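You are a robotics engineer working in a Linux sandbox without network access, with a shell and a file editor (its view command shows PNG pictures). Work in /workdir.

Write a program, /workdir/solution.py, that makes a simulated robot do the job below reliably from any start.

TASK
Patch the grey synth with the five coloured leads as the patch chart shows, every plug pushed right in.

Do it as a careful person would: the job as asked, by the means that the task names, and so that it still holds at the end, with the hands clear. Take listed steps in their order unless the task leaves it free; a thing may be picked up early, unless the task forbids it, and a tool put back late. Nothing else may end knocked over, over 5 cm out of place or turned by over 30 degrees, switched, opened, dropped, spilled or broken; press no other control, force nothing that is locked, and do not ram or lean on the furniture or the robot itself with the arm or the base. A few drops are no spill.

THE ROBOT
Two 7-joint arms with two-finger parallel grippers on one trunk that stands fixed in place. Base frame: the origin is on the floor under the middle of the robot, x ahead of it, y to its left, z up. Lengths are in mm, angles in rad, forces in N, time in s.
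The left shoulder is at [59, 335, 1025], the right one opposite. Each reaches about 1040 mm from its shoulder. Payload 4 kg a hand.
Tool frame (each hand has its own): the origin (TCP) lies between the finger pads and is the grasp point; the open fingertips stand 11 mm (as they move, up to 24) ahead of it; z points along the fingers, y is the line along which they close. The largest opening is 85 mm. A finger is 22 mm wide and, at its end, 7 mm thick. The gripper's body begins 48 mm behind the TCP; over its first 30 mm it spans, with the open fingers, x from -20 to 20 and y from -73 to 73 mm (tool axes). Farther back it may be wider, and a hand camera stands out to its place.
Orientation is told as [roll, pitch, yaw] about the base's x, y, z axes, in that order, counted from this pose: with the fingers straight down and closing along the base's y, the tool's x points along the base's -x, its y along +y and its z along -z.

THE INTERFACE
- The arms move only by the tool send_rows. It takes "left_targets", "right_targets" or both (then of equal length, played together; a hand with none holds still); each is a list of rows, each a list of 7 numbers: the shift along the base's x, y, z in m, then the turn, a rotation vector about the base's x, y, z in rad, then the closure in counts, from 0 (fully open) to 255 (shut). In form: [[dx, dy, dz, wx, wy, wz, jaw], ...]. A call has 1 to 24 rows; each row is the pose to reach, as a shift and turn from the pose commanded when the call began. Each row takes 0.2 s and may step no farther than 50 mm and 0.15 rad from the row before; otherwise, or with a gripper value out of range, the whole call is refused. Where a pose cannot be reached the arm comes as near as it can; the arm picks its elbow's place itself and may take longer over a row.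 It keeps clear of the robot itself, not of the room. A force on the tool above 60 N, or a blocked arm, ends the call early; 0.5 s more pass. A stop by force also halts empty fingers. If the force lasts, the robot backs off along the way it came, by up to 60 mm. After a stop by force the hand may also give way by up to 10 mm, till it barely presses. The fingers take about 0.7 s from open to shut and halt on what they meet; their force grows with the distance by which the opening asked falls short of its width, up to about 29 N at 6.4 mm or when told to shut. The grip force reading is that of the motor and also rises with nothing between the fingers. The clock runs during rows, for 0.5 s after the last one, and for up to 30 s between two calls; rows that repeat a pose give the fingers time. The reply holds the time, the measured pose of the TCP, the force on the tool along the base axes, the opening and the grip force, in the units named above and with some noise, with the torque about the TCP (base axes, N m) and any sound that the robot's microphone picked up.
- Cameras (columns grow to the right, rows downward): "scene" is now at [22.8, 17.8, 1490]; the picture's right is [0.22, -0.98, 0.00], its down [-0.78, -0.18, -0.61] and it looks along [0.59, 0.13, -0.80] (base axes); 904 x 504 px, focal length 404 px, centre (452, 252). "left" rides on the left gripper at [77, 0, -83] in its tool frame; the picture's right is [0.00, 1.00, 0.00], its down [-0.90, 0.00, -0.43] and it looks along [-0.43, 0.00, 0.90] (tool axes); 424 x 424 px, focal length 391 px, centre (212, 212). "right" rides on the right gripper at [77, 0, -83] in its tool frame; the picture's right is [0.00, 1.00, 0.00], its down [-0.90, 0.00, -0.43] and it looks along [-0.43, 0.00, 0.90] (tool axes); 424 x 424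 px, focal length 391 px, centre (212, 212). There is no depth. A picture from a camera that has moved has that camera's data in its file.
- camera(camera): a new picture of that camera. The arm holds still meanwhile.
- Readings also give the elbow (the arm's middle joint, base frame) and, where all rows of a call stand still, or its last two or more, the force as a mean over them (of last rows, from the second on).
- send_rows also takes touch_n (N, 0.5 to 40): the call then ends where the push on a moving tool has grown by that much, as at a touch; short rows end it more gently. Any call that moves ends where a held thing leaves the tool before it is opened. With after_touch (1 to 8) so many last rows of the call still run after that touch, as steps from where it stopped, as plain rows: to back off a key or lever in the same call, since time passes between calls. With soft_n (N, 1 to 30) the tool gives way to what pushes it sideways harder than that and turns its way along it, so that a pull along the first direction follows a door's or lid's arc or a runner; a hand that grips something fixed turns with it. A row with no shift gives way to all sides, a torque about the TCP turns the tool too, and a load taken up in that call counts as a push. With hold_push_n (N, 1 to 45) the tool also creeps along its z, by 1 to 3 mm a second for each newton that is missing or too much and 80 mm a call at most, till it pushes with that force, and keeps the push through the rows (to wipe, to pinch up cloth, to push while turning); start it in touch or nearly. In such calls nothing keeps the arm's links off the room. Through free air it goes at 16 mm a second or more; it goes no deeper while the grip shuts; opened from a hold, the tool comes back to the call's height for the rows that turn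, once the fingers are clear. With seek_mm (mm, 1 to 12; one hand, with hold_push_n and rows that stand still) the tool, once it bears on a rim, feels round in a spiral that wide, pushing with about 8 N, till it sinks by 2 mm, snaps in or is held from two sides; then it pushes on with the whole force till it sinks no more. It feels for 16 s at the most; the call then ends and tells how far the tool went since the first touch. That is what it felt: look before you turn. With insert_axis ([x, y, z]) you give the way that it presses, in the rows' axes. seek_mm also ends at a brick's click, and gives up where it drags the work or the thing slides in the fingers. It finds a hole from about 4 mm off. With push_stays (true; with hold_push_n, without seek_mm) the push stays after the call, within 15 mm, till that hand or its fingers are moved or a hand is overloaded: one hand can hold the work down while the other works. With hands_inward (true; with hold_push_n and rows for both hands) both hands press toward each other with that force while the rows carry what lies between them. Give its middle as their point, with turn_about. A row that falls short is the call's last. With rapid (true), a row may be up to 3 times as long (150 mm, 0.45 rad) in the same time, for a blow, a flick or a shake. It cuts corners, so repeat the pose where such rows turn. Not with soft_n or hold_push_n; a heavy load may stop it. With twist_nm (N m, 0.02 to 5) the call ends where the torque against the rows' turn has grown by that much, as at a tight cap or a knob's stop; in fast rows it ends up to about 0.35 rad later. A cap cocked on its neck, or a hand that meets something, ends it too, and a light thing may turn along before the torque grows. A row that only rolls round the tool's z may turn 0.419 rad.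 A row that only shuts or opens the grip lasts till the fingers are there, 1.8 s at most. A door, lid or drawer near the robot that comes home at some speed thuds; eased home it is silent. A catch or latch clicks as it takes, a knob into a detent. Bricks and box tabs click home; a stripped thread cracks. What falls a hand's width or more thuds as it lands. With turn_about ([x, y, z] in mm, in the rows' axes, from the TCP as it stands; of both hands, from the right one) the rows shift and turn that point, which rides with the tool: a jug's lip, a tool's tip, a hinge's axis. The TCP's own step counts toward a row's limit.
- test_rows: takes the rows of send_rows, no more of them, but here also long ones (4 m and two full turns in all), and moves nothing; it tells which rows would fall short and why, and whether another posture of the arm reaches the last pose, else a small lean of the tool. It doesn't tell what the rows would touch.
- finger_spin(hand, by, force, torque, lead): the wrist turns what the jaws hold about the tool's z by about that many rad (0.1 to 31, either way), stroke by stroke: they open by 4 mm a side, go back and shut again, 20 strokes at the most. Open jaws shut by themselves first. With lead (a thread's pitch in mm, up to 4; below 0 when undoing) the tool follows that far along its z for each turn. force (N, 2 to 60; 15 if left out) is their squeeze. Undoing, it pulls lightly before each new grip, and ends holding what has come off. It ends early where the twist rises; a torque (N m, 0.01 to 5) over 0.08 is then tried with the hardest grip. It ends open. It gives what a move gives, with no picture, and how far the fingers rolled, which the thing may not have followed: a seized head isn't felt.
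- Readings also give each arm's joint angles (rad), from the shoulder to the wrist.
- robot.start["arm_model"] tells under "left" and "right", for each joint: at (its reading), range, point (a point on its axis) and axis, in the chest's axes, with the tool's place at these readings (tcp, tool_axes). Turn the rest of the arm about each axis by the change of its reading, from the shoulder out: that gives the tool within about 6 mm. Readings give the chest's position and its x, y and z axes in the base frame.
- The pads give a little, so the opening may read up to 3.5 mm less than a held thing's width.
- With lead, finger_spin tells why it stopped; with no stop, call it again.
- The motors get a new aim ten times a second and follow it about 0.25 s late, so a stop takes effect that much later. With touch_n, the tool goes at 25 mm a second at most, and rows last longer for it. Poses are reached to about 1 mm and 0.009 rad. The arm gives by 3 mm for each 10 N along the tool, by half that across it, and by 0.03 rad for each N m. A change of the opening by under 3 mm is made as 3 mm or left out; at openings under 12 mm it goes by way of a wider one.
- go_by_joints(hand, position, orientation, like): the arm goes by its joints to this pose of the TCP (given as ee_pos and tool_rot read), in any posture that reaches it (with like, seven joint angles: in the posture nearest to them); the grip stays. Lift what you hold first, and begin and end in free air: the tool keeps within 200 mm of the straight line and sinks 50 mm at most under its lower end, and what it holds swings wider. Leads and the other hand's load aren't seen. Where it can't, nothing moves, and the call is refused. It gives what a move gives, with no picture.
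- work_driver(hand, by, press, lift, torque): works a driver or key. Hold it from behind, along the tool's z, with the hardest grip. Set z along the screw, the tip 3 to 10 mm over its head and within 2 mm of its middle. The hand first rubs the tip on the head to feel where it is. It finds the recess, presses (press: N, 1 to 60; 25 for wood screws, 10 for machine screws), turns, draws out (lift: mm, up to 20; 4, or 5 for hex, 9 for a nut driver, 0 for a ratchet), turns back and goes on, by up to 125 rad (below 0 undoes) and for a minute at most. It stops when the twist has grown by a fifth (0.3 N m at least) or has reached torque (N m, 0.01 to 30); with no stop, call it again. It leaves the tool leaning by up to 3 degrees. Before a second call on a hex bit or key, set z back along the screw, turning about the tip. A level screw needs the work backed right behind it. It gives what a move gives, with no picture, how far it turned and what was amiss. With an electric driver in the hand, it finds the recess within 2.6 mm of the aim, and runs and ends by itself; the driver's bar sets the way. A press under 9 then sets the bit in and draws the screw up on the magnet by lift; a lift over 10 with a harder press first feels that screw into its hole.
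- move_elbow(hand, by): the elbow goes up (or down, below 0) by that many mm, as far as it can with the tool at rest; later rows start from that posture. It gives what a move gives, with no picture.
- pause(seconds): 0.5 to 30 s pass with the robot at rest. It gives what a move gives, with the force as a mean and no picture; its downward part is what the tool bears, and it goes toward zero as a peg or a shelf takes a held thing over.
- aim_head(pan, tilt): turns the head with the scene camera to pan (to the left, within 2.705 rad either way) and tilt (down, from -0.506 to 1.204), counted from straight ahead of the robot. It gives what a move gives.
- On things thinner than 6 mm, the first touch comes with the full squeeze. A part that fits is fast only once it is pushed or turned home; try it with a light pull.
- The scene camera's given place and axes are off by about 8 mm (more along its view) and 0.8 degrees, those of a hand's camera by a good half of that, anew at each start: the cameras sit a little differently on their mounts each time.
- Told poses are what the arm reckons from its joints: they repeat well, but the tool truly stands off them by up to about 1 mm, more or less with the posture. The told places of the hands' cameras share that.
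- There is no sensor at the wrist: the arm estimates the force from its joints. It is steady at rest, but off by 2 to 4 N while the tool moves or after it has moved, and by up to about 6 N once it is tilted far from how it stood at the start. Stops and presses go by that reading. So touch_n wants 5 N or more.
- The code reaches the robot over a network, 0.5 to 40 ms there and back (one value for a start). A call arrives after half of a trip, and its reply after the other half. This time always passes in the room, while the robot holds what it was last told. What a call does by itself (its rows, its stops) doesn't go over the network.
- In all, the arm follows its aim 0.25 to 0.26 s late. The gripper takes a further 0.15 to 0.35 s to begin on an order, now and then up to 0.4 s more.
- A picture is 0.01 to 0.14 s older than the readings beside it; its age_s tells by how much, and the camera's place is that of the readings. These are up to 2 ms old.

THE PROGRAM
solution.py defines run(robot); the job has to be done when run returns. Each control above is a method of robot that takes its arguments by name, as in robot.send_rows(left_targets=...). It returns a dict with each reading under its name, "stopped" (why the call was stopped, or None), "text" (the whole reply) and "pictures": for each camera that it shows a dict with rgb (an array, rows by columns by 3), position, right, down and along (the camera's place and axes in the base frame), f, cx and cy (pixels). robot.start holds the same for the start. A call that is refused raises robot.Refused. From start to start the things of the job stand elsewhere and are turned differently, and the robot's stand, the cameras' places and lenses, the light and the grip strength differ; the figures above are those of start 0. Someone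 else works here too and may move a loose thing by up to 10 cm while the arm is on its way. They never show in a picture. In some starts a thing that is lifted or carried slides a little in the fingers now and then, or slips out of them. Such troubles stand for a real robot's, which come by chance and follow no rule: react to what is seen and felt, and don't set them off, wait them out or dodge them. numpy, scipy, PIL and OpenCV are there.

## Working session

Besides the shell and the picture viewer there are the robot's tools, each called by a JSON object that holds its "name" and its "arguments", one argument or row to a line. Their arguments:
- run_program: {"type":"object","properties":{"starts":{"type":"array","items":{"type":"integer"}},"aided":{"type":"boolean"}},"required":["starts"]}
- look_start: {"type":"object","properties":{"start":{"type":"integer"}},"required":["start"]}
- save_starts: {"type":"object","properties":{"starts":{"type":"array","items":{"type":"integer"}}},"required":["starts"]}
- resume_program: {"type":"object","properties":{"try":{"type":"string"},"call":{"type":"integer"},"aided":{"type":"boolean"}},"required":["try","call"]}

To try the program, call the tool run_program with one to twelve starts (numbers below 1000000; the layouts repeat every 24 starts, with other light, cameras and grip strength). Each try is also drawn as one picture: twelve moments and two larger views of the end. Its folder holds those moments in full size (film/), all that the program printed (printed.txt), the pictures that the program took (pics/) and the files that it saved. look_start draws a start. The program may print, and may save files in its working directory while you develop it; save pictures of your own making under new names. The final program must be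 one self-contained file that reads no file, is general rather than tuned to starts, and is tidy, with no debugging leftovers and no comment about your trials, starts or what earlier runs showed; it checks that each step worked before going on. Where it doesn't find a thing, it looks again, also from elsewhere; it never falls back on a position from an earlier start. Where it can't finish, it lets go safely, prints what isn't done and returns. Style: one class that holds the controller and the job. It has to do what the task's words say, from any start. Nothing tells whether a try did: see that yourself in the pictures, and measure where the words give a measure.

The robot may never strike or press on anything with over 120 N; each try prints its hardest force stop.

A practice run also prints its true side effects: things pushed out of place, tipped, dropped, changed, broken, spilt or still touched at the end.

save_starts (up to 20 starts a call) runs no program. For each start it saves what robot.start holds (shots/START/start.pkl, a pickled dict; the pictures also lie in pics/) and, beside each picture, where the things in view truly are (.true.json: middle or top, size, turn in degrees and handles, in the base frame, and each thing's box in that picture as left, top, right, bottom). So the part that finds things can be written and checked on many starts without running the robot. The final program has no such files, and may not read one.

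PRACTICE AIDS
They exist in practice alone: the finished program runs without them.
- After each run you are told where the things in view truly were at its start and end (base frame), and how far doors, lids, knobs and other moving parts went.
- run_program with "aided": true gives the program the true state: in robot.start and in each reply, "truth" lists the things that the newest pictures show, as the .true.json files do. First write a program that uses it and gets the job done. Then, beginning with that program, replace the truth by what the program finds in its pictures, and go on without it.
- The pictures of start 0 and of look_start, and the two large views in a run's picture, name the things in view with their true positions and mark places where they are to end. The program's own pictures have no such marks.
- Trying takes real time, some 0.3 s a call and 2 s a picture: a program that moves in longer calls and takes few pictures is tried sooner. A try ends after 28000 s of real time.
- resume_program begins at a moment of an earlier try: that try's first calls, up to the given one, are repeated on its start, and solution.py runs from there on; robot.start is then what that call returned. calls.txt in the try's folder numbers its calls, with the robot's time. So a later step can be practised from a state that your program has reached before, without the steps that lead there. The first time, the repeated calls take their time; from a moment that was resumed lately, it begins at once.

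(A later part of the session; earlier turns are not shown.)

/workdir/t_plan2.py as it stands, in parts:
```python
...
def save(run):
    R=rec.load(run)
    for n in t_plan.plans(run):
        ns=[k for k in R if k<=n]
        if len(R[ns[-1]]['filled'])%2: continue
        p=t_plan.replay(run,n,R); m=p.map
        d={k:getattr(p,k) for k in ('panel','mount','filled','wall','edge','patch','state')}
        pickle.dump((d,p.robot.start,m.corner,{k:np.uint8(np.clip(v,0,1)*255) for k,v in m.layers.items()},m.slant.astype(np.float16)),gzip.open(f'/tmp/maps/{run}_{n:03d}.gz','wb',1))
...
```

View /workdir/runs/070_start816008/film.png

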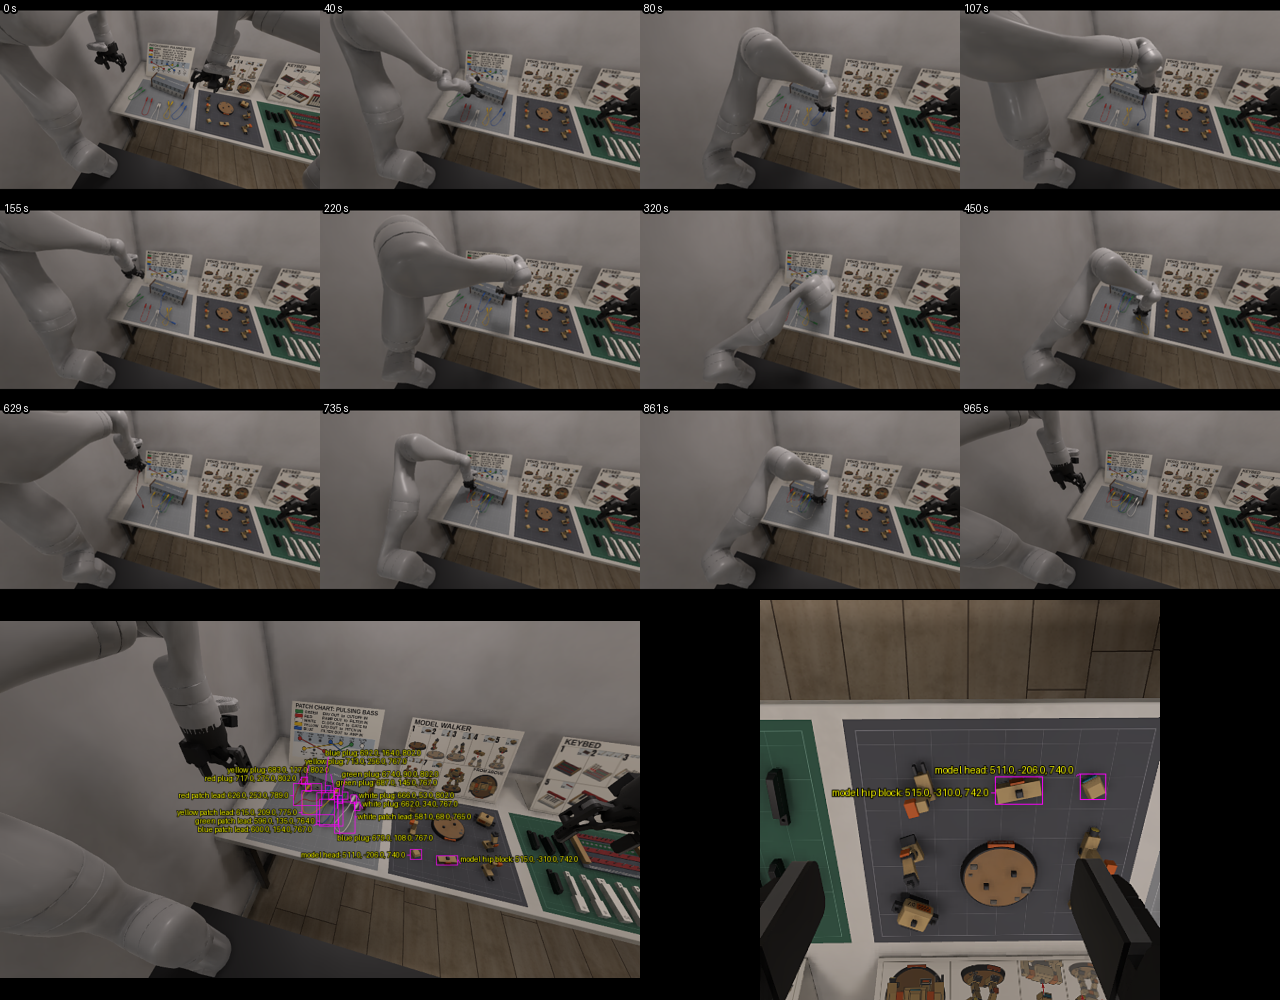

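```bash
cd /workdir; cat > lastpics.py <<'E'
import sys,glob
from PIL import Image
rows=[]
for d in sys.argv[2:]:
    fs=sorted(glob.glob(f'runs/{d}/pics/*_left.png'))[-3:]
    rows.append([Image.open(f).convert('RGB') for f in fs])
W=Image.new('RGB',(424*3,424*len(rows)))
for r,row in enumerate(rows):
    for c,im in enumerate(row): W.paste(im,(424*c,424*r))
W.save(sys.argv[1])
E
python3 lastpics.py /tmp/l070.png 070_start816008 070_start816006
```

```text
(no output)
```

View /tmp/l070.png

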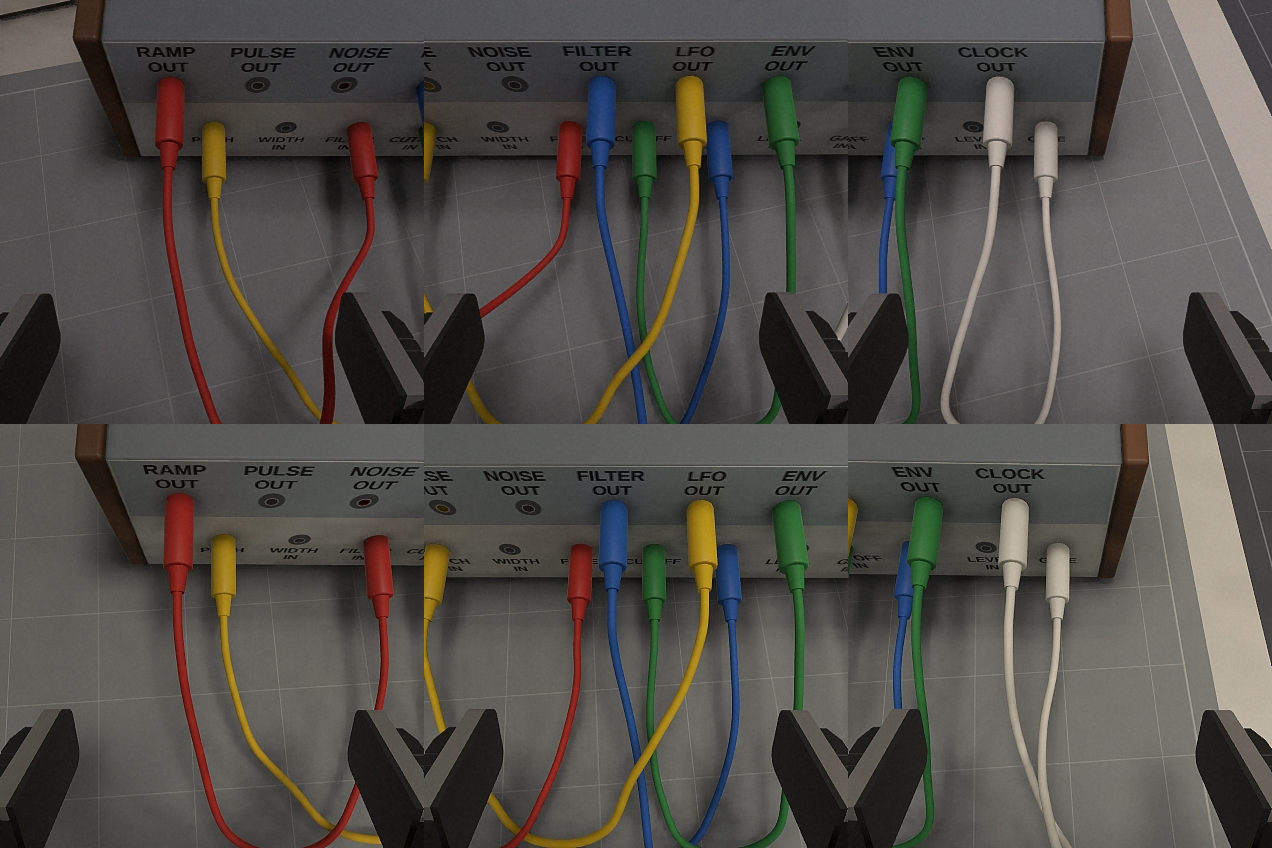

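{"name": "run_program", "arguments": {
  "starts": [816012,816013,816014,816015,816016,816017,816018,816019,816020,816021,816022,816023],
  "aided": false
}}

```text
start 816012: the program ran to its end; ended at 973 s after 447 calls; force stops 0; side effects: none; picture: runs/071_start816012/film.png
truly, at the start (base frame, mm): green patch lead middle [566.0, 462.0, 733.0]; green plug middle [654.0, 492.0, 736.0], turned -83.0 degrees; green plug middle [659.0, 451.0, 736.0], turned -83.0 degrees; red patch lead middle [466.0, 386.0, 733.0]; red plug middle [557.0, 408.0, 736.0], turned -90.0 degrees; red plug middle [557.0, 366.0, 736.0], turned -90.0 degrees; white patch lead middle [512.0, 323.0, 733.0]; white plug middle [605.0, 335.0, 736.0], turned -95.0 degrees; white plug middle [601.0, 293.0, 736.0], turned -95.0 degrees; yellow patch lead middle [506.0, 222.0, 733.0]; yellow plug middle [599.0, 231.0, 736.0], turned -97.0 degrees; yellow plug middle [594.0, 189.0, 736.0], turned -97.0 degrees; blue patch lead middle [499.0, 44.0, 733.0]; blue plug middle [593.0, 51.0, 736.0], turned -100.0 degrees; blue plug middle [586.0, 9.0, 736.0], turned -99.0 degrees; model head middle [461.0, -155.0, 740.0], turned -60.0 degrees
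truly, at the end (base frame, mm): green patch lead middle [560.0, 209.0, 783.0]; green plug middle [644.0, 180.0, 802.0], turned 86.0 degrees; green plug middle [648.0, 237.0, 767.0], turned -94.0 degrees; red patch lead middle [572.0, 333.0, 791.0]; red plug middle [658.0, 369.0, 802.0], turned 86.0 degrees; white patch lead middle [554.0, 137.0, 774.0]; white plug middle [640.0, 123.0, 767.0], turned -94.0 degrees; white plug middle [641.0, 142.0, 802.0], turned 86.0 degrees; yellow patch lead middle [568.0, 285.0, 785.0]; yellow plug middle [647.0, 218.0, 802.0], turned 86.0 degrees; yellow plug middle [657.0, 350.0, 767.0], turned -94.0 degrees; blue patch lead middle [559.0, 233.0, 770.0]; blue plug middle [646.0, 199.0, 767.0], turned 86.0 degrees; blue plug middle [650.0, 256.0, 802.0], turned -94.0 degrees; model hip block middle [465.0, -260.0, 742.0], turned -78.0 degrees; black piano key middle [478.0, -596.0, 744.0], turned -93.0 degrees

start 816013: the program ran to its end; ended at 970 s after 442 calls; force stops 0; side effects: none; picture: runs/071_start816013/film.png
truly, at the start (base frame, mm): green patch lead middle [591.0, 366.0, 733.0]; green plug middle [676.0, 406.0, 736.0], turned -78.0 degrees; green plug middle [685.0, 365.0, 736.0], turned -78.0 degrees; red patch lead middle [525.0, 209.0, 733.0]; red plug middle [601.0, 263.0, 736.0], turned -68.0 degrees; red plug middle [617.0, 224.0, 736.0], turned -68.0 degrees; white patch lead middle [484.0, 87.0, 734.0]; white plug middle [553.0, 151.0, 736.0], turned -58.0 degrees; white plug middle [574.0, 115.0, 736.0], turned -63.0 degrees; yellow patch lead middle [538.0, 50.0, 733.0]; yellow plug middle [632.0, 55.0, 736.0], turned -100.0 degrees; yellow plug middle [625.0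, 13.0, 736.0], turned -100.0 degrees; blue patch lead middle [612.0, -125.0, 733.0]; blue plug middle [705.0, -136.0, 736.0], turned -110.0 degrees; blue plug middle [691.0, -175.0, 736.0], turned -110.0 degrees; model head middle [511.0, -256.0, 740.0], turned -60.0 degrees
truly, at the end (base frame, mm): green patch lead middle [607.0, 108.0, 770.0]; green plug middle [686.0, 67.0, 802.0], turned 79.0 degrees; green plug middle [696.0, 123.0, 767.0], turned -101.0 degrees; red patch lead middle [631.0, 228.0, 789.0]; red plug middle [703.0, 160.0, 767.0], turned -101.0 degrees; red plug middle [721.0, 253.0, 802.0], turned 79.0 degrees; white patch lead middle [593.0, 41.0, 764.0]; white plug middle [679.0, 29.0, 802.0], turned -101.0 degrees; white plug middle [676.0, 11.0, 767.0], turned -101.0 degrees; yellow patch lead middle [622.0, 181.0, 767.0]; yellow plug middle [717.0, 235.0, 767.0], turned -100.0 degrees; yellow plug middle [693.0, 104.0, 802.0], turned -101.0 degrees; blue patch lead middle [609.0, 127.0, 765.0]; blue plug middle [700.0, 141.0, 802.0], turned -101.0 degrees; blue plug middle [689.0, 85.0, 767.0], turned -101.0 degrees; model hip block middle [515.0, -360.0, 742.0], turned -78.0 degrees

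start 816014: the program ran to its end; ended at 929 s after 429 calls; force stops 0; side effects: none; picture: runs/071_start816014/film.png
truly, at the start (base frame, mm): green patch lead middle [573.0, 323.0, 733.0]; green plug middle [665.0, 340.0, 736.0], turned -92.0 degrees; green plug middle [663.0, 298.0, 736.0], turned -92.0 degrees; red patch lead middle [474.0, 236.0, 733.0]; red plug middle [568.0, 235.0, 736.0], turned -104.0 degrees; red plug middle [558.0, 194.0, 736.0], turned -104.0 degrees; white patch lead middle [470.0, 103.0, 733.0]; white plug middle [561.0, 125.0, 736.0], turned -89.0 degrees; white plug middle [562.0, 83.0, 736.0], turned -89.0 degrees; yellow patch lead middle [524.0, 32.0, 733.0]; yellow plug middle [618.0, 40.0, 736.0], turned -99.0 degrees; yellow plug middle [612.0, -2.0, 736.0], turned -99.0 degrees; blue patch lead middle [448.0, -52.0, 733.0]; blue plug middle [536.0, -17.0, 736.0], turned -82.0 degrees; blue plug middle [542.0, -59.0, 736.0], turned -82.0 degrees; patch synth middle [712.0, 117.0, 780.0], turned -90.0 degrees
truly, at the end (base frame, mm): green patch lead middle [563.0, 76.0, 766.0]; green plug middle [650.0, 107.0, 767.0], turned -90.0 degrees; green plug middle [651.0, 50.0, 802.0], turned -90.0 degrees; red patch lead middle [566.0, 198.0, 789.0]; red plug middle [650.0, 145.0, 767.0], turned -90.0 degrees; red plug middle [650.0, 240.0, 802.0], turned 90.0 degrees; white patch lead middle [565.0, 7.0, 764.0]; white plug middle [651.0, 12.0, 802.0], turned -90.0 degrees; white plug middle [651.0, -7.0, 767.0], turned -90.0 degrees; yellow patch lead middle [567.0, 149.0, 785.0]; yellow plug middle [651.0, 88.0, 802.0], turned 90.0 degrees; yellow plug middle [650.0, 221.0, 767.0], turned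 -90.0 degrees; blue patch lead middle [562.0, 96.0, 770.0]; blue plug middle [651.0, 69.0, 767.0], turned 90.0 degrees; blue plug middle [650.0, 126.0, 802.0], turned -90.0 degrees; model hip block middle [515.0, -360.0, 742.0], turned -78.0 degrees

start 816015: the program ran to its end; ended at 924 s after 450 calls; force stops 0; side effects: none; picture: runs/071_start816015/film.png
truly, at the start (base frame, mm): green patch lead middle [435.0, 286.0, 733.0]; green plug middle [520.0, 324.0, 736.0], turned -79.0 degrees; green plug middle [529.0, 283.0, 736.0], turned -79.0 degrees; red patch lead middle [545.0, 263.0, 735.0]; red plug middle [638.0, 260.0, 736.0], turned -105.0 degrees; red plug middle [627.0, 219.0, 736.0], turned -105.0 degrees; white patch lead middle [533.0, 182.0, 733.0]; white plug middle [621.0, 151.0, 736.0], turned -122.0 degrees; white plug middle [599.0, 115.0, 736.0], turned -122.0 degrees; yellow patch lead middle [492.0, 60.0, 733.0]; yellow plug middle [585.0, 42.0, 736.0], turned -114.0 degrees; yellow plug middle [568.0, 4.0, 736.0], turned -114.0 degrees; blue patch lead middle [620.0, -36.0, 733.0]; blue plug middle [714.0, -49.0, 736.0], turned -115.0 degrees; blue plug middle [696.0, -87.0, 736.0], turned -115.0 degrees; model head middle [511.0, -256.0, 740.0], turned -60.0 degrees
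truly, at the end (base frame, mm): green patch lead middle [604.0, 107.0, 763.0]; green plug middle [687.0, 142.0, 767.0], turned -85.0 degrees; green plug middle [692.0, 85.0, 802.0], turned -85.0 degrees; red patch lead middle [600.0, 227.0, 786.0]; red plug middle [684.0, 180.0, 767.0], turned -86.0 degrees; red plug middle [677.0, 274.0, 802.0], turned 94.0 degrees; white patch lead middle [611.0, 28.0, 773.0]; white plug middle [697.0, 28.0, 767.0], turned -85.0 degrees; white plug middle [695.0, 47.0, 802.0], turned 95.0 degrees; yellow patch lead middle [601.0, 177.0, 785.0]; yellow plug middle [689.0, 123.0, 802.0], turned 94.0 degrees; yellow plug middle [678.0, 255.0, 767.0], turned -85.0 degrees; blue patch lead middle [601.0, 128.0, 769.0]; blue plug middle [691.0, 104.0, 767.0], turned 95.0 degrees; blue plug middle [686.0, 161.0, 802.0], turned -85.0 degrees; model hip block middle [515.0, -360.0, 742.0], turned -78.0 degrees

start 816016: the program ran to its end; ended at 1197 s after 556 calls; force stops 0; side effects: none; picture: runs/071_start816016/film.png
truly, at the start (base frame, mm): green patch lead middle [573.0, 385.0, 733.0]; green plug middle [666.0, 374.0, 736.0], turned -109.0 degrees; green plug middle [653.0, 335.0, 736.0], turned -109.0 degrees; red patch lead middle [462.0, 271.0, 733.0]; red plug middle [553.0, 245.0, 736.0], turned -119.0 degrees; red plug middle [532.0, 208.0, 736.0], turned -119.0 degrees; white patch lead middle [438.0, 120.0, 733.0]; white plug middle [530.0, 136.0, 736.0], turned -93.0 degrees; white plug middle [529.0, 94.0, 736.0], turned -93.0 degrees; yellow patch lead middle [561.0, -124.0, 733.0]; yellow plug middle [627.0, -58.0, 736.0], turned -58.0 degrees; yellow plug middle [650.0, -93.0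, 736.0], turned -58.0 degrees; blue patch lead middle [467.0, -146.0, 733.0]; blue plug middle [531.0, -78.0, 736.0], turned -56.0 degrees; blue plug middle [554.0, -113.0, 736.0], turned -57.0 degrees; lamp arm middle [558.0, -238.0, 759.0], turned -100.0 degrees
truly, at the end (base frame, mm): green patch lead middle [513.0, 98.0, 762.0]; green plug middle [598.0, 133.0, 767.0], turned -89.0 degrees; green plug middle [600.0, 76.0, 802.0], turned -88.0 degrees; red patch lead middle [517.0, 234.0, 769.0]; red plug middle [597.0, 171.0, 767.0], turned 91.0 degrees; red plug middle [595.0, 266.0, 802.0], turned 91.0 degrees; white patch lead middle [514.0, 32.0, 764.0]; white plug middle [601.0, 39.0, 802.0], turned -89.0 degrees; white plug middle [601.0, 19.0, 767.0], turned -88.0 degrees; yellow patch lead middle [514.0, 171.0, 772.0]; yellow plug middle [595.0, 247.0, 767.0], turned -89.0 degrees; yellow plug middle [598.0, 114.0, 802.0], turned -88.0 degrees; blue patch lead middle [514.0, 120.0, 770.0]; blue plug middle [599.0, 96.0, 767.0], turned -89.0 degrees; blue plug middle [598.0, 152.0, 802.0], turned -88.0 degrees; model hip block middle [465.0, -360.0, 742.0], turned -78.0 degrees
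The hand was held up on its way.
The hand was held up on its way.
The hand was held up on its way.

start 816017: the program ran to its end; ended at 873 s after 407 calls; force stops 0; side effects: none; picture: runs/071_start816017/film.png
truly, at the start (base frame, mm): green patch lead middle [504.0, 467.0, 733.0]; green plug middle [597.0, 471.0, 736.0], turned -100.0 degrees; green plug middle [590.0, 429.0, 736.0], turned -100.0 degrees; red patch lead middle [486.0, 385.0, 733.0]; red plug middle [574.0, 352.0, 736.0], turned -124.0 degrees; red plug middle [550.0, 317.0, 736.0], turned -124.0 degrees; white patch lead middle [469.0, 188.0, 733.0]; white plug middle [544.0, 246.0, 736.0], turned -66.0 degrees; white plug middle [560.0, 207.0, 736.0], turned -66.0 degrees; yellow patch lead middle [520.0, 173.0, 733.0]; yellow plug middle [613.0, 159.0, 736.0], turned -111.0 degrees; yellow plug middle [597.0, 121.0, 736.0], turned -112.0 degrees; blue patch lead middle [533.0, 14.0, 733.0]; blue plug middle [613.0, 64.0, 736.0], turned -72.0 degrees; blue plug middle [626.0, 24.0, 736.0], turned -71.0 degrees; model head middle [511.0, -156.0, 740.0], turned -60.0 degrees
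truly, at the end (base frame, mm): green patch lead middle [608.0, 179.0, 764.0]; green plug middle [698.0, 198.0, 767.0], turned -98.0 degrees; green plug middle [691.0, 142.0, 802.0], turned -98.0 degrees; red patch lead middle [624.0, 295.0, 767.0]; red plug middle [716.0, 330.0, 802.0], turned -98.0 degrees; red plug middle [703.0, 236.0, 767.0], turned -98.0 degrees; white patch lead middle [599.0, 101.0, 775.0]; white plug middle [683.0, 85.0, 767.0], turned -98.0 degrees; white plug middle [685.0, 104.0, 802.0], turned 82.0 degrees; yellow patch lead middle [623.0, 256.0, 766.0]; yellow plug middle [713.0, 311.0, 767.0], turned -98.0 degrees; yellow plug middle [696.0, 179.0, 802.0], turned -98.0 degrees; blue patch lead middle [613.0, 206.0, 761.0]; blue plug middle [701.0, 217.0, 802.0], turned -98.0 degrees; blue plug middle [693.0, 161.0, 767.0], turned -98.0 degrees; model hip block middle [515.0, -260.0, 742.0], turned -78.0 degrees

start 816018: the program ran to its end; ended at 913 s after 432 calls; force stops 0; side effects: none; picture: runs/071_start816018/film.png
truly, at the start (base frame, mm): green patch lead middle [613.0, 478.0, 733.0]; green plug middle [706.0, 476.0, 736.0], turned -104.0 degrees; green plug middle [696.0, 436.0, 736.0], turned -104.0 degrees; red patch lead middle [464.0, 318.0, 733.0]; red plug middle [557.0, 327.0, 736.0], turned -98.0 degrees; red plug middle [552.0, 285.0, 736.0], turned -98.0 degrees; white patch lead middle [457.0, 226.0, 733.0]; white plug middle [548.0, 246.0, 736.0], turned -90.0 degrees; white plug middle [548.0, 204.0, 736.0], turned -90.0 degrees; yellow patch lead middle [457.0, 108.0, 733.0]; yellow plug middle [547.0, 137.0, 736.0], turned -85.0 degrees; yellow plug middle [550.0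, 95.0, 736.0], turned -85.0 degrees; blue patch lead middle [534.0, -32.0, 733.0]; blue plug middle [626.0, -13.0, 736.0], turned -92.0 degrees; blue plug middle [624.0, -55.0, 736.0], turned -92.0 degrees; model head middle [511.0, -156.0, 740.0], turned -60.0 degrees
truly, at the end (base frame, mm): green patch lead middle [588.0, 107.0, 783.0]; green plug middle [678.0, 100.0, 802.0], turned 101.0 degrees; green plug middle [667.0, 156.0, 767.0], turned -79.0 degrees; red patch lead middle [568.0, 229.0, 790.0]; red plug middle [659.0, 194.0, 767.0], turned -79.0 degrees; red plug middle [641.0, 287.0, 802.0], turned 101.0 degrees; white patch lead middle [601.0, 42.0, 765.0]; white plug middle [685.0, 63.0, 802.0], turned -79.0 degrees; white plug middle [689.0, 44.0, 767.0], turned -79.0 degrees; yellow patch lead middle [576.0, 181.0, 781.0]; yellow plug middle [670.0, 138.0, 802.0], turned 101.0 degrees; yellow plug middle [644.0, 268.0, 767.0], turned -79.0 degrees; blue patch lead middle [582.0, 135.0, 765.0]; blue plug middle [663.0, 175.0, 802.0], turned -79.0 degrees; blue plug middle [674.0, 119.0, 767.0], turned -79.0 degrees; model hip block middle [515.0, -260.0, 742.0], turned -78.0 degrees

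start 816019: the program ran to its end; ended at 935 s after 426 calls; force stops 0; side effects: none; picture: runs/071_start816019/film.png
truly, at the start (base frame, mm): green patch lead middle [516.0, 381.0, 733.0]; green plug middle [605.0, 353.0, 736.0], turned -120.0 degrees; green plug middle [584.0, 317.0, 736.0], turned -120.0 degrees; red patch lead middle [429.0, 256.0, 733.0]; red plug middle [522.0, 243.0, 736.0], turned -111.0 degrees; red plug middle [507.0, 204.0, 736.0], turned -111.0 degrees; white patch lead middle [450.0, 86.0, 733.0]; white plug middle [536.0, 125.0, 736.0], turned -78.0 degrees; white plug middle [544.0, 84.0, 736.0], turned -78.0 degrees; yellow patch lead middle [454.0, 8.0, 733.0]; yellow plug middle [542.0, 40.0, 736.0], turned -83.0 degrees; yellow plug middle [547.0, -2.0, 736.0], turned -83.0 degrees; blue patch lead middle [568.0, -125.0, 733.0]; blue plug middle [662.0, -127.0, 736.0], turned -104.0 degrees; blue plug middle [651.0, -168.0, 736.0], turned -104.0 degrees; lamp arm middle [558.0, -238.0, 759.0], turned -100.0 degrees
truly, at the end (base frame, mm): green patch lead middle [505.0, 84.0, 777.0]; green plug middle [586.0, 38.0, 802.0], turned 87.0 degrees; green plug middle [588.0, 94.0, 767.0], turned -92.0 degrees; red patch lead middle [508.0, 188.0, 789.0]; red plug middle [590.0, 132.0, 767.0], turned -92.0 degrees; red plug middle [593.0, 227.0, 802.0], turned 88.0 degrees; white patch lead middle [498.0, -1.0, 764.0]; white plug middle [585.0, 0.0, 802.0], turned -92.0 degrees; white plug middle [584.0, -19.0, 767.0], turned -92.0 degrees; yellow patch lead middle [505.0, 138.0, 774.0]; yellow plug middle [592.0, 208.0, 767.0], turned -92.0 degrees; yellow plug middle [588.0, 76.0, 802.0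], turned -92.0 degrees; blue patch lead middle [502.0, 94.0, 766.0]; blue plug middle [587.0, 57.0, 767.0], turned 88.0 degrees; blue plug middle [589.0, 114.0, 802.0], turned -92.0 degrees; model hip block middle [465.0, -360.0, 742.0], turned -78.0 degrees

start 816020: the program ran to its end; ended at 909 s after 423 calls; force stops 0; side effects: none; picture: runs/071_start816020/film.png
truly, at the start (base frame, mm): green patch lead middle [514.0, 380.0, 733.0]; green plug middle [607.0, 371.0, 736.0], turned -108.0 degrees; green plug middle [594.0, 331.0, 736.0], turned -108.0 degrees; red patch lead middle [558.0, 203.0, 734.0]; red plug middle [639.0, 252.0, 736.0], turned -72.0 degrees; red plug middle [651.0, 211.0, 736.0], turned -70.0 degrees; white patch lead middle [569.0, 195.0, 735.0]; white plug middle [658.0, 160.0, 736.0], turned -121.0 degrees; white plug middle [629.0, 126.0, 736.0], turned -127.0 degrees; yellow patch lead middle [468.0, -17.0, 733.0]; yellow plug middle [527.0, 56.0, 736.0], turned -52.0 degrees; yellow plug middle [553.0, 23.0, 736.0], turned -52.0 degrees; blue patch lead middle [566.0, -62.0, 733.0]; blue plug middle [648.0, -15.0, 736.0], turned -74.0 degrees; blue plug middle [660.0, -56.0, 736.0], turned -74.0 degrees; model head middle [511.0, -256.0, 740.0], turned -60.0 degrees
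truly, at the end (base frame, mm): green patch lead middle [611.0, 114.0, 770.0]; green plug middle [700.0, 89.0, 802.0], turned -88.0 degrees; green plug middle [699.0, 146.0, 767.0], turned 92.0 degrees; red patch lead middle [618.0, 236.0, 796.0]; red plug middle [697.0, 184.0, 767.0], turned -89.0 degrees; red plug middle [695.0, 279.0, 802.0], turned 91.0 degrees; white patch lead middle [619.0, 43.0, 766.0]; white plug middle [702.0, 32.0, 767.0], turned -88.0 degrees; white plug middle [702.0, 51.0, 802.0], turned -88.0 degrees; yellow patch lead middle [614.0, 187.0, 766.0]; yellow plug middle [695.0, 260.0, 767.0], turned -88.0 degrees; yellow plug middle [699.0, 127.0, 802.0], turned -88.0 degrees; blue patch lead middle [613.0, 138.0, 764.0]; blue plug middle [698.0, 165.0, 802.0], turned -88.0 degrees; blue plug middle [700.0, 108.0, 767.0], turned -88.0 degrees; model hip block middle [515.0, -360.0, 742.0], turned -78.0 degrees

start 816021: the program ran to its end; ended at 961 s after 454 calls; force stops 0; side effects: none; picture: runs/071_start816021/film.png
truly, at the start (base frame, mm): green patch lead middle [472.0, 360.0, 733.0]; green plug middle [565.0, 360.0, 736.0], turned -103.0 degrees; green plug middle [556.0, 319.0, 736.0], turned -103.0 degrees; red patch lead middle [466.0, 253.0, 733.0]; red plug middle [557.0, 278.0, 736.0], turned -88.0 degrees; red plug middle [558.0, 236.0, 736.0], turned -88.0 degrees; white patch lead middle [494.0, 136.0, 733.0]; white plug middle [578.0, 177.0, 736.0], turned -76.0 degrees; white plug middle [588.0, 136.0, 736.0], turned -76.0 degrees; yellow patch lead middle [510.0, 70.0, 734.0]; yellow plug middle [603.0, 100.0, 736.0], turned -84.0 degrees; yellow plug middle [601.0, 54.0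, 736.0], turned -84.0 degrees; blue patch lead middle [507.0, 25.0, 734.0]; blue plug middle [600.0, 11.0, 736.0], turned -109.0 degrees; blue plug middle [587.0, -24.0, 736.0], turned -111.0 degrees; lamp arm middle [608.0, -188.0, 759.0], turned -100.0 degrees
truly, at the end (base frame, mm): green patch lead middle [595.0, 197.0, 762.0]; green plug middle [687.0, 201.0, 767.0], turned -110.0 degrees; green plug middle [668.0, 147.0, 802.0], turned -110.0 degrees; red patch lead middle [642.0, 314.0, 785.0]; red plug middle [733.0, 326.0, 802.0], turned 70.0 degrees; white patch lead middle [573.0, 137.0, 762.0]; white plug middle [655.0, 112.0, 802.0], turned -110.0 degrees; white plug middle [648.0, 94.0, 767.0], turned -110.0 degrees; yellow patch lead middle [624.0, 270.0, 766.0]; yellow plug middle [726.0, 308.0, 767.0], turned -110.0 degrees; yellow plug middle [681.0, 183.0, 802.0], turned -110.0 degrees; blue patch lead middle [605.0, 225.0, 762.0]; blue plug middle [694.0, 219.0, 802.0], turned -110.0 degrees; blue plug middle [674.0, 165.0, 767.0], turned -110.0 degrees; model hip block middle [515.0, -310.0, 742.0], turned -78.0 degrees; model head middle [511.0, -206.0, 740.0], turned -60.0 degrees

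start 816022: the program ran to its end; ended at 890 s after 425 calls; force stops 0; side effects: none; picture: runs/071_start816022/film.png
truly, at the start (base frame, mm): green patch lead middle [582.0, 416.0, 733.0]; green plug middle [675.0, 402.0, 736.0], turned -111.0 degrees; green plug middle [660.0, 363.0, 736.0], turned -111.0 degrees; red patch lead middle [590.0, 292.0, 733.0]; red plug middle [679.0, 322.0, 736.0], turned -84.0 degrees; red plug middle [684.0, 281.0, 736.0], turned -84.0 degrees; white patch lead middle [560.0, 132.0, 733.0]; white plug middle [648.0, 163.0, 736.0], turned -83.0 degrees; white plug middle [653.0, 122.0, 736.0], turned -83.0 degrees; yellow patch lead middle [485.0, 82.0, 733.0]; yellow plug middle [575.0, 55.0, 736.0], turned -120.0 degrees; yellow plug middle [554.0, 19.0, 736.0], turned -120.0 degrees; blue patch lead middle [459.0, -16.0, 733.0]; blue plug middle [547.0, -50.0, 736.0], turned -124.0 degrees; blue plug middle [524.0, -84.0, 736.0], turned -124.0 degrees; model head middle [511.0, -255.0, 740.0], turned -60.0 degrees
truly, at the end (base frame, mm): green patch lead middle [609.0, 35.0, 763.0]; green plug middle [695.0, 69.0, 767.0], turned -91.0 degrees; green plug middle [695.0, 12.0, 802.0], turned -90.0 degrees; red patch lead middle [610.0, 156.0, 765.0]; red plug middle [696.0, 202.0, 802.0], turned -90.0 degrees; red plug middle [695.0, 107.0, 767.0], turned -90.0 degrees; white patch lead middle [608.0, -29.0, 765.0]; white plug middle [695.0, -26.0, 802.0], turned -91.0 degrees; white plug middle [694.0, -45.0, 767.0], turned -90.0 degrees; yellow patch lead middle [613.0, 111.0, 765.0]; yellow plug middle [696.0, 183.0, 767.0], turned -90.0 degrees; yellow plug middle [695.0, 50.0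, 802.0], turned -90.0 degrees; blue patch lead middle [609.0, 62.0, 762.0]; blue plug middle [695.0, 88.0, 802.0], turned -90.0 degrees; blue plug middle [695.0, 31.0, 767.0], turned -90.0 degrees; model hip block middle [515.0, -360.0, 742.0], turned -78.0 degrees

start 816023: the program ran to its end; ended at 962 s after 451 calls; force stops 0; side effects: none; picture: runs/071_start816023/film.png
truly, at the start (base frame, mm): green patch lead middle [467.0, 465.0, 733.0]; green plug middle [558.0, 448.0, 736.0], turned -114.0 degrees; green plug middle [542.0, 409.0, 736.0], turned -114.0 degrees; red patch lead middle [487.0, 371.0, 733.0]; red plug middle [579.0, 354.0, 736.0], turned -114.0 degrees; red plug middle [562.0, 316.0, 736.0], turned -114.0 degrees; white patch lead middle [464.0, 246.0, 736.0]; white plug middle [549.0, 263.0, 737.0], turned 107.0 degrees; white plug middle [555.0, 244.0, 736.0], turned 83.0 degrees; yellow patch lead middle [491.0, 156.0, 733.0]; yellow plug middle [586.0, 149.0, 736.0], turned -102.0 degrees; yellow plug middle [572.0, 110.0, 736.0], turned -109.0 degrees; blue patch lead middle [454.0, 45.0, 733.0]; blue plug middle [546.0, 65.0, 736.0], turned -91.0 degrees; blue plug middle [545.0, 23.0, 736.0], turned -91.0 degrees; model head middle [511.0, -156.0, 740.0], turned -60.0 degrees
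truly, at the end (base frame, mm): green patch lead middle [599.0, 267.0, 765.0]; green plug middle [692.0, 273.0, 767.0], turned -108.0 degrees; green plug middle [675.0, 218.0, 802.0], turned -108.0 degrees; red patch lead middle [644.0, 385.0, 778.0]; red plug middle [733.0, 399.0, 802.0], turned -99.0 degrees; white patch lead middle [578.0, 197.0, 769.0]; white plug middle [663.0, 182.0, 802.0], turned -108.0 degrees; white plug middle [657.0, 164.0, 767.0], turned 72.0 degrees; yellow patch lead middle [627.0, 348.0, 779.0]; yellow plug middle [686.0, 255.0, 802.0], turned -108.0 degrees; yellow plug middle [727.0, 381.0, 767.0], turned 72.0 degrees; blue patch lead middle [607.0, 292.0, 765.0]; blue plug middle [698.0, 291.0, 802.0], turned -108.0 degrees; blue plug middle [681.0, 237.0, 767.0], turned -108.0 degrees; model hip block middle [515.0, -260.0, 742.0], turned -78.0 degrees; black piano key middle [527.0, -596.0, 744.0], turned -93.0 degrees
The arm has touched something.
The arm has touched something.
```

```bash
cd /workdir; cat seg.sh; cat mkres.py; cat src/z_dbg.py; python3 lastpics.py /tmp/l071.png 071_start816023 071_start816016 071_start816021; awk '{printf "%s:%s:%s ", $1,$2,substr($4,1,2)} END{print ""}' runs/071_start816023/calls.txt | fold -w 200
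```

```text
# usage: seg.sh RUN_startN from to
awk -v a=$2 -v b=$3 '{ if (match($0,/\[[0-9]+\]/)) n=substr($0,RSTART+1,RLENGTH-2)+0; if (n>=a && n<=b) print }' runs/$1/log.txt | grep -v -E "plan cost|posture|took" | cut -c1-${4:-210}
# usage: mkres.py RUN_startN call body.py  -> solution.py = debug build + experiment
import sys,pickle,subprocess,re
run,call,body=sys.argv[1],int(sys.argv[2]),open(sys.argv[3]).read()
subprocess.run('sh mk.sh',shell=True)
R=[r for r in pickle.load(open(f'runs/{run}/rec.pkl','rb')) if r['n']<=call][-1]
s=int(re.findall(r'start(\d+)',run)[0])%24
M=pickle.load(open(f'shots/{s}/start.pkl','rb'))['arm_model']
open('solution.py','a').write(f'''

class _Exp(_Dbg):
    def patch_all(s):
        s.robot.start = dict(s.robot.start, arm_model={dict(left=M['left'])!r})
        s.panel, s.mount, s.filled, s.wall, s.edge = np.array({list(map(float,R['panel']))}), np.array({list(map(float,R['mount']))}), {dict(R['filled'])!r}, {float(R['wall'])}, {float(R['edge'])}
        s.patch = {{'red':(0,9),'yellow':(4,7),'green':(5,10),'blue':(3,11),'white':(6,13)}}; s.chart = 0
'''+''.join('        '+l+'\n' for l in body.splitlines())+'''
    def run(s): s.patch_all()
_Dbg = _Exp
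''')


import pickle as _pk, time as _tm, traceback as _tb
np.set_printoptions(precision=2, suppress=True, linewidth=220, legacy='1.25')
class _Robot:
    def __init__(s, r): s.r = r; s.start = r.start; s.Refused = r.Refused; s.n = 0; s.log = open('log.txt', 'w'); s.rec = []; s.truth = {}; s.state = None; s.t0 = _tm.time()
    def __getattr__(s, k):
        f = getattr(s.r, k)
        def g(**kw):
            r = f(**kw); s.n += 1
            if k == 'move_elbow': print('   [%d] elbow' % s.n, s.state and s.state['left_elbow'], r['left_elbow'], np.subtract(r['left_ee_pos'], s.state['left_ee_pos']) if s.state else '', r['text'][:0], file=s.log, flush=True)
            if k == 'go_by_joints':
                d = np.array(r['left_joint angles']) - kw['like']
                if np.abs(d).max() > 0.15: print('   [%d] JOINTS OFF' % s.n, np.array(kw['like']), d, file=s.log, flush=True)
            extra = [l[:130] for l in r['text'].split('\n') if l != 'heard: snap' and any(w in l for w in ('heard', 'leant', 'short', 'block', 'left the', 'slid', 'could not'))]
            if extra or r.get('stopped'): print('   [%d]' % s.n, (r.get('stopped') or '')[:110], extra, file=s.log, flush=True)
            if 'left_ee_pos' in r: s.state = {a: b for a, b in r.items() if a not in ('pictures', 'truth')}
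            if k == 'camera':
                s.truth = r.get('truth') or []
                s.rec.append(dict(n=s.n, cam=kw['camera'], pic={a: b for a, b in r['pictures'][kw['camera']].items() if a != 'rgb'}, truth=s.truth, state=s.state))
            return r
        return g
class _Dbg(Patcher):
    def note(s, *a, quiet=False): quiet or print('[%d]' % s.robot.n, *a, file=s.robot.log, flush=True)
    def uv(s, p): return (*s.local([*p[:2], 0])[:2].round().astype(int).tolist(), round(np.degrees(nearest_turn(p[2] - s.panel[2], 0))))
    def next_step(s):
        s.note('loose', ' '.join(c[0].upper() + str(s.uv(p.pose)) for c in COLOURS for p in s.loose_plugs(c)))
        col = {'red': (255, 0, 0), 'green': (0, 255, 0), 'blue': (60, 60, 255), 'yellow': (255, 255, 0), 'white': (255, 255, 255), 'foreign': (90, 0, 90)}
        V = sum(s.map.layers[k][..., None] * np.array(col[k]) for k in col) + (s.map.slant < 99)[..., None] * 40
        cv2.imwrite('map%03d.png' % s.robot.n, np.clip(V, 0, 255).astype(np.uint8).transpose(1, 0, 2)[::-1, ::-1, ::-1])
        t = _tm.process_time(); r = Patcher.next_step(s); s.note('plan cost time', round(_tm.process_time() - t, 1)); return r
    def look(s, camera='left'):
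        v = Patcher.look(s, camera); s.robot.rec[-1].update(panel=s.panel, mount=s.mount, filled=dict(s.filled), jaw=s.jaw, wall=s.wall, edge=s.edge)
        if s.jaw == SHUT and 0:
            p, R = s.tool()
            for t in s.robot.truth:
                if t['name'].endswith('plug') and np.linalg.norm(t['centre'] - p) < 35: s.note('   true in hand', R.T @ (t['centre'] - p), t['yaw'], t['tilt'])
        return v
    def send(s, rows, **k):
        a, A = s.tool(); want = s.foresee(s.posture(), [(a + 1000 * np.array(r[:3]), Rotation.from_rotvec(r[3:6]).as_matrix() @ A) for r in rows])[-1, 0] if len(rows) > 4 and 'turn_about' not in k else None
        Patcher.send(s, rows, **k)
        if want is not None and not s.state['stopped'] and np.abs(s.posture()[0] - want).max() > 0.3: s.note('   MISPREDICTED', want, s.posture()[0])
    def swing(s, *a):
        r = Patcher.swing(s, *a); s.note('swing', r, s.state['time_s'], a[1], s.posture()[0], s.pose(), s.state['left_elbow'], quiet=s.robot.n > 4); return r
    def travel(s, *a, **k):
        ok = Patcher.travel(s, *a, **k)
        if not ok and (s.state['stopped'] or k.get('rest', 1)): s.note('   NOT ARRIVED', np.array(a[-1]), s.pose(k.get('point', TCP)), np.array(s.state['left_joint angles']), s.state['left_elbow'])
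        s.elbow = max(getattr(s, 'elbow', -999), s.state['left_elbow'][1] - s.wall) if s.chart is not None else -999
        return ok
def run(robot):
    r = _Robot(robot); p = _Dbg(r)
    try: p.run()
    except Exception: _tb.print_exc(file=r.log); print('EXC')
    p.note('end', p.state['time_s'], 'real', round(_tm.time() - r.t0), 'elbow', round(getattr(p, 'elbow', 0)), len(p.filled)); print('filled', len(p.filled), 'time', p.state['time_s'], 'attempts', len(p.attempts))
    _pk.dump(r.rec, open('rec.pkl', 'wb'))
1:5.5:se 2:8.5:go 3:15.9:go 4:19.8:go 5:21.4:se 6:22.6:ai 7:22.6:ca 8:26.6:se 9:26.6:ca 10:32.6:go 11:34.3:se 12:34.3:ca 13:35.9:se 14:38.6:go 15:40.3:se 16:40.3:ca 17:41.8:se 18:51.4:go 19:53.1:se 20
:53.1:ca 21:54.6:se 22:57.0:se 23:57.0:ca 24:59.9:se 25:62.0:se 26:62.0:ca 27:66.0:se 28:66.0:ca 29:68.3:se 30:68.3:ca 31:76.3:go 32:77.9:se 33:77.9:ca 34:82.4:go 35:84.1:se 36:84.1:ca 37:86.0:se 38:8
8.4:se 39:90.1:se 40:91.4:se 41:92.3:se 42:96.5:se 43:107.8:se 44:108.7:se 45:113.0:se 46:116.2:se 47:122.5:se 48:129.5:se 49:129.5:ca 50:132.1:se 51:134.1:se 52:135.6:se 53:136.5:se 54:137.4:se 55:13
9.3:se 56:140.9:se 57:144.8:se 58:146.1:se 59:150.0:se 60:151.3:se 61:152.7:se 62:154.8:se 63:155.7:se 64:157.2:se 65:160.8:go 66:162.3:se 67:162.3:ca 68:164.6:se 69:164.7:ca 70:167.0:se 71:167.0:ca 7
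2:171.3:se 73:171.3:ca 74:173.0:se 75:175.3:se 76:177.0:se 77:178.3:se 78:179.3:se 79:183.7:se 80:190.4:se 81:191.1:se 82:191.1:ca 83:193.5:se 84:196.9:se 85:198.5:se 86:199.4:se 87:200.3:se 88:202.2:
se 89:203.7:se 90:207.7:se 91:209.0:se 92:212.9:se 93:214.2:se 94:215.3:se 95:216.6:se 96:217.6:se 97:219.5:se 98:221.8:se 99:221.8:ca 100:224.2:se 101:224.2:ca 102:226.5:se 103:226.5:ca 104:229.6:go 
105:231.3:se 106:231.3:ca 107:233.4:se 108:235.7:se 109:236.7:se 110:238.4:se 111:239.7:se 112:240.6:se 113:244.7:se 114:256.3:se 115:257.0:se 116:269.4:se 117:276.2:se 118:279.4:se 119:285.4:se 120:2
92.3:se 121:292.3:ca 122:295.4:se 123:298.8:se 124:300.3:se 125:301.2:se 126:302.2:se 127:304.1:se 128:305.6:se 129:309.5:se 130:310.8:se 131:314.7:se 132:316.1:se 133:320.0:se 134:321.1:se 135:322.8:
se 136:323.7:se 137:326.1:se 138:328.4:se 139:328.4:ca 140:330.8:se 141:330.8:ca 142:333.1:se 143:333.1:ca 144:337.2:se 145:337.2:ca 146:339.2:se 147:341.6:se 148:342.5:se 149:343.4:se 150:345.1:se 15
1:346.4:se 152:347.3:se 153:351.8:se 154:358.3:se 155:358.3:ca 156:360.7:se 157:362.7:se 158:364.2:se 159:365.2:se 160:366.1:se 161:368.0:se 162:369.5:se 163:373.4:se 164:374.7:se 165:378.6:se 166:380
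.0:se 167:381.3:se 168:383.4:se 169:384.3:se 170:385.9:se 171:388.2:se 172:388.2:ca 173:390.6:se 174:390.6:ca 175:392.9:se 176:392.9:ca 177:396.7:go 178:398.4:se 179:398.4:ca 180:400.4:se 181:402.7:se
 182:403.6:se 183:404.5:se 184:406.2:se 185:407.6:se 186:408.5:se 187:412.6:se 188:424.2:se 189:424.9:se 190:437.0:se 191:439.1:se 192:442.3:se 193:448.1:se 194:454.7:se 195:454.7:ca 196:457.1:se 197:
459.2:se 198:460.7:se 199:462.6:se 200:464.1:se 201:468.0:se 202:469.3:se 203:473.3:se 204:474.6:se 205:475.9:se 206:477.0:se 207:477.9:se 208:479.4:se 209:481.9:se 210:481.9:ca 211:484.3:se 212:484.3
:ca 213:486.6:se 214:486.6:ca 215:490.7:se 216:490.7:ca 217:492.8:se 218:495.1:se 219:496.1:se 220:497.0:se 221:498.7:se 222:500.0:se 223:500.9:se 224:505.4:se 225:510.2:se 226:510.2:ca 227:511.5:go 2
28:513.8:se 229:517.2:se 230:518.7:se 231:519.6:se 232:520.5:se 233:522.5:se 234:524.0:se 235:527.9:se 236:529.2:se 237:533.1:se 238:534.4:se 239:535.8:se 240:537.9:se 241:538.8:se 242:540.7:se 243:54
3.1:se 244:543.1:ca 245:545.4:se 246:545.5:ca 247:547.8:se 248:547.8:ca 249:552.3:se 250:552.3:ca 251:554.6:se 252:557.1:se 253:558.0:se 254:558.9:se 255:560.7:se 256:561.8:se 257:563.7:se 258:564.6:s
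e 259:565.9:se 260:566.9:se 261:572.1:se 262:573.4:se 263:574.3:se 264:576.2:se 265:579.0:se 266:579.0:ca 267:581.3:se 268:581.3:ca 269:583.7:se 270:583.7:ca 271:589.3:go 272:591.1:se 273:591.1:ca 274
:593.2:se 275:595.9:se 276:596.8:se 277:597.7:se 278:599.4:se 279:600.8:se 280:601.7:se 281:606.1:se 282:616.9:se 283:617.9:se 284:621.5:se 285:624.8:se 286:629.9:se 287:636.0:se 288:636.0:ca 289:637.
3:go 290:640.2:se 291:643.6:se 292:645.1:se 293:646.1:se 294:647.0:se 295:648.9:se 296:650.4:se 297:654.3:se 298:655.6:se 299:659.6:se 300:660.9:se 301:662.2:se 302:663.9:se 303:664.8:se 304:667.2:se 
305:669.5:se 306:669.5:ca 307:671.9:se 308:671.9:ca 309:674.2:se 310:674.2:ca 311:678.8:se 312:678.8:ca 313:680.7:se 314:683.0:se 315:683.9:se 316:684.8:se 317:686.5:se 318:688.1:se 319:689.0:se 320:6
93.5:se 321:697.8:se 322:697.8:ca 323:700.2:se 324:702.2:se 325:703.7:se 326:704.6:se 327:705.5:se 328:707.4:se 329:709.0:se 330:712.9:se 331:714.2:se 332:718.1:se 333:719.4:se 334:723.3:se 335:724.5:
se 336:725.8:se 337:726.7:se 338:728.2:se 339:730.5:se 340:730.5:ca 341:732.9:se 342:732.9:ca 343:735.3:se 344:735.3:ca 345:739.1:go 346:740.8:se 347:740.9:ca 348:743.0:se 349:745.8:se 350:746.7:se 35
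1:747.6:se 352:749.3:se 353:750.4:se 354:751.9:se 355:752.9:se 356:754.1:se 357:755.0:se 358:761.3:se 359:763.1:se 360:764.0:se 361:765.9:se 362:768.4:se 363:768.4:ca 364:770.8:se 365:770.8:ca 366:774
.5:go 367:776.0:se 368:776.0:ca 369:780.0:se 370:780.0:ca 371:781.9:se 372:784.2:se 373:785.2:se 374:786.1:se 375:787.8:se 376:789.3:se 377:790.2:se 378:794.4:se 379:805.5:se 380:806.4:se 381:815.9:se
 382:819.2:se 383:825.2:se 384:832.0:se 385:832.0:ca 386:833.1:go 387:835.4:se 388:838.8:se 389:840.4:se 390:841.3:se 391:842.2:se 392:844.1:se 393:845.6:se 394:849.5:se 395:850.9:se 396:854.8:se 397:
856.1:se 398:860.0:se 399:861.1:se 400:863.1:se 401:864.0:se 402:865.9:se 403:869.3:go 404:870.8:se 405:870.8:ca 406:873.2:se 407:873.2:ca 408:875.6:se 409:875.6:ca 410:879.8:se 411:879.8:ca 412:881.5
:se 413:883.8:se 414:884.8:se 415:885.7:se 416:887.4:se 417:888.7:se 418:889.6:se 419:894.1:se 420:901.4:se 421:902.4:se 422:902.4:ca 423:903.8:go 424:904.9:go 425:907.2:se 426:909.2:se 427:910.8:se 4
28:911.7:se 429:912.6:se 430:914.5:se 431:916.0:se 432:919.9:se 433:921.3:se 434:925.2:se 435:926.5:se 436:927.8:se 437:929.1:se 438:930.0:se 439:931.6:se 440:934.1:se 441:934.1:ca 442:942.4:go 443:94
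4.1:se 444:944.1:ca 445:945.7:se 446:950.5:go 447:952.2:se 448:952.2:ca 449:954.4:se 450:960.6:go 451:962.1:se 
```

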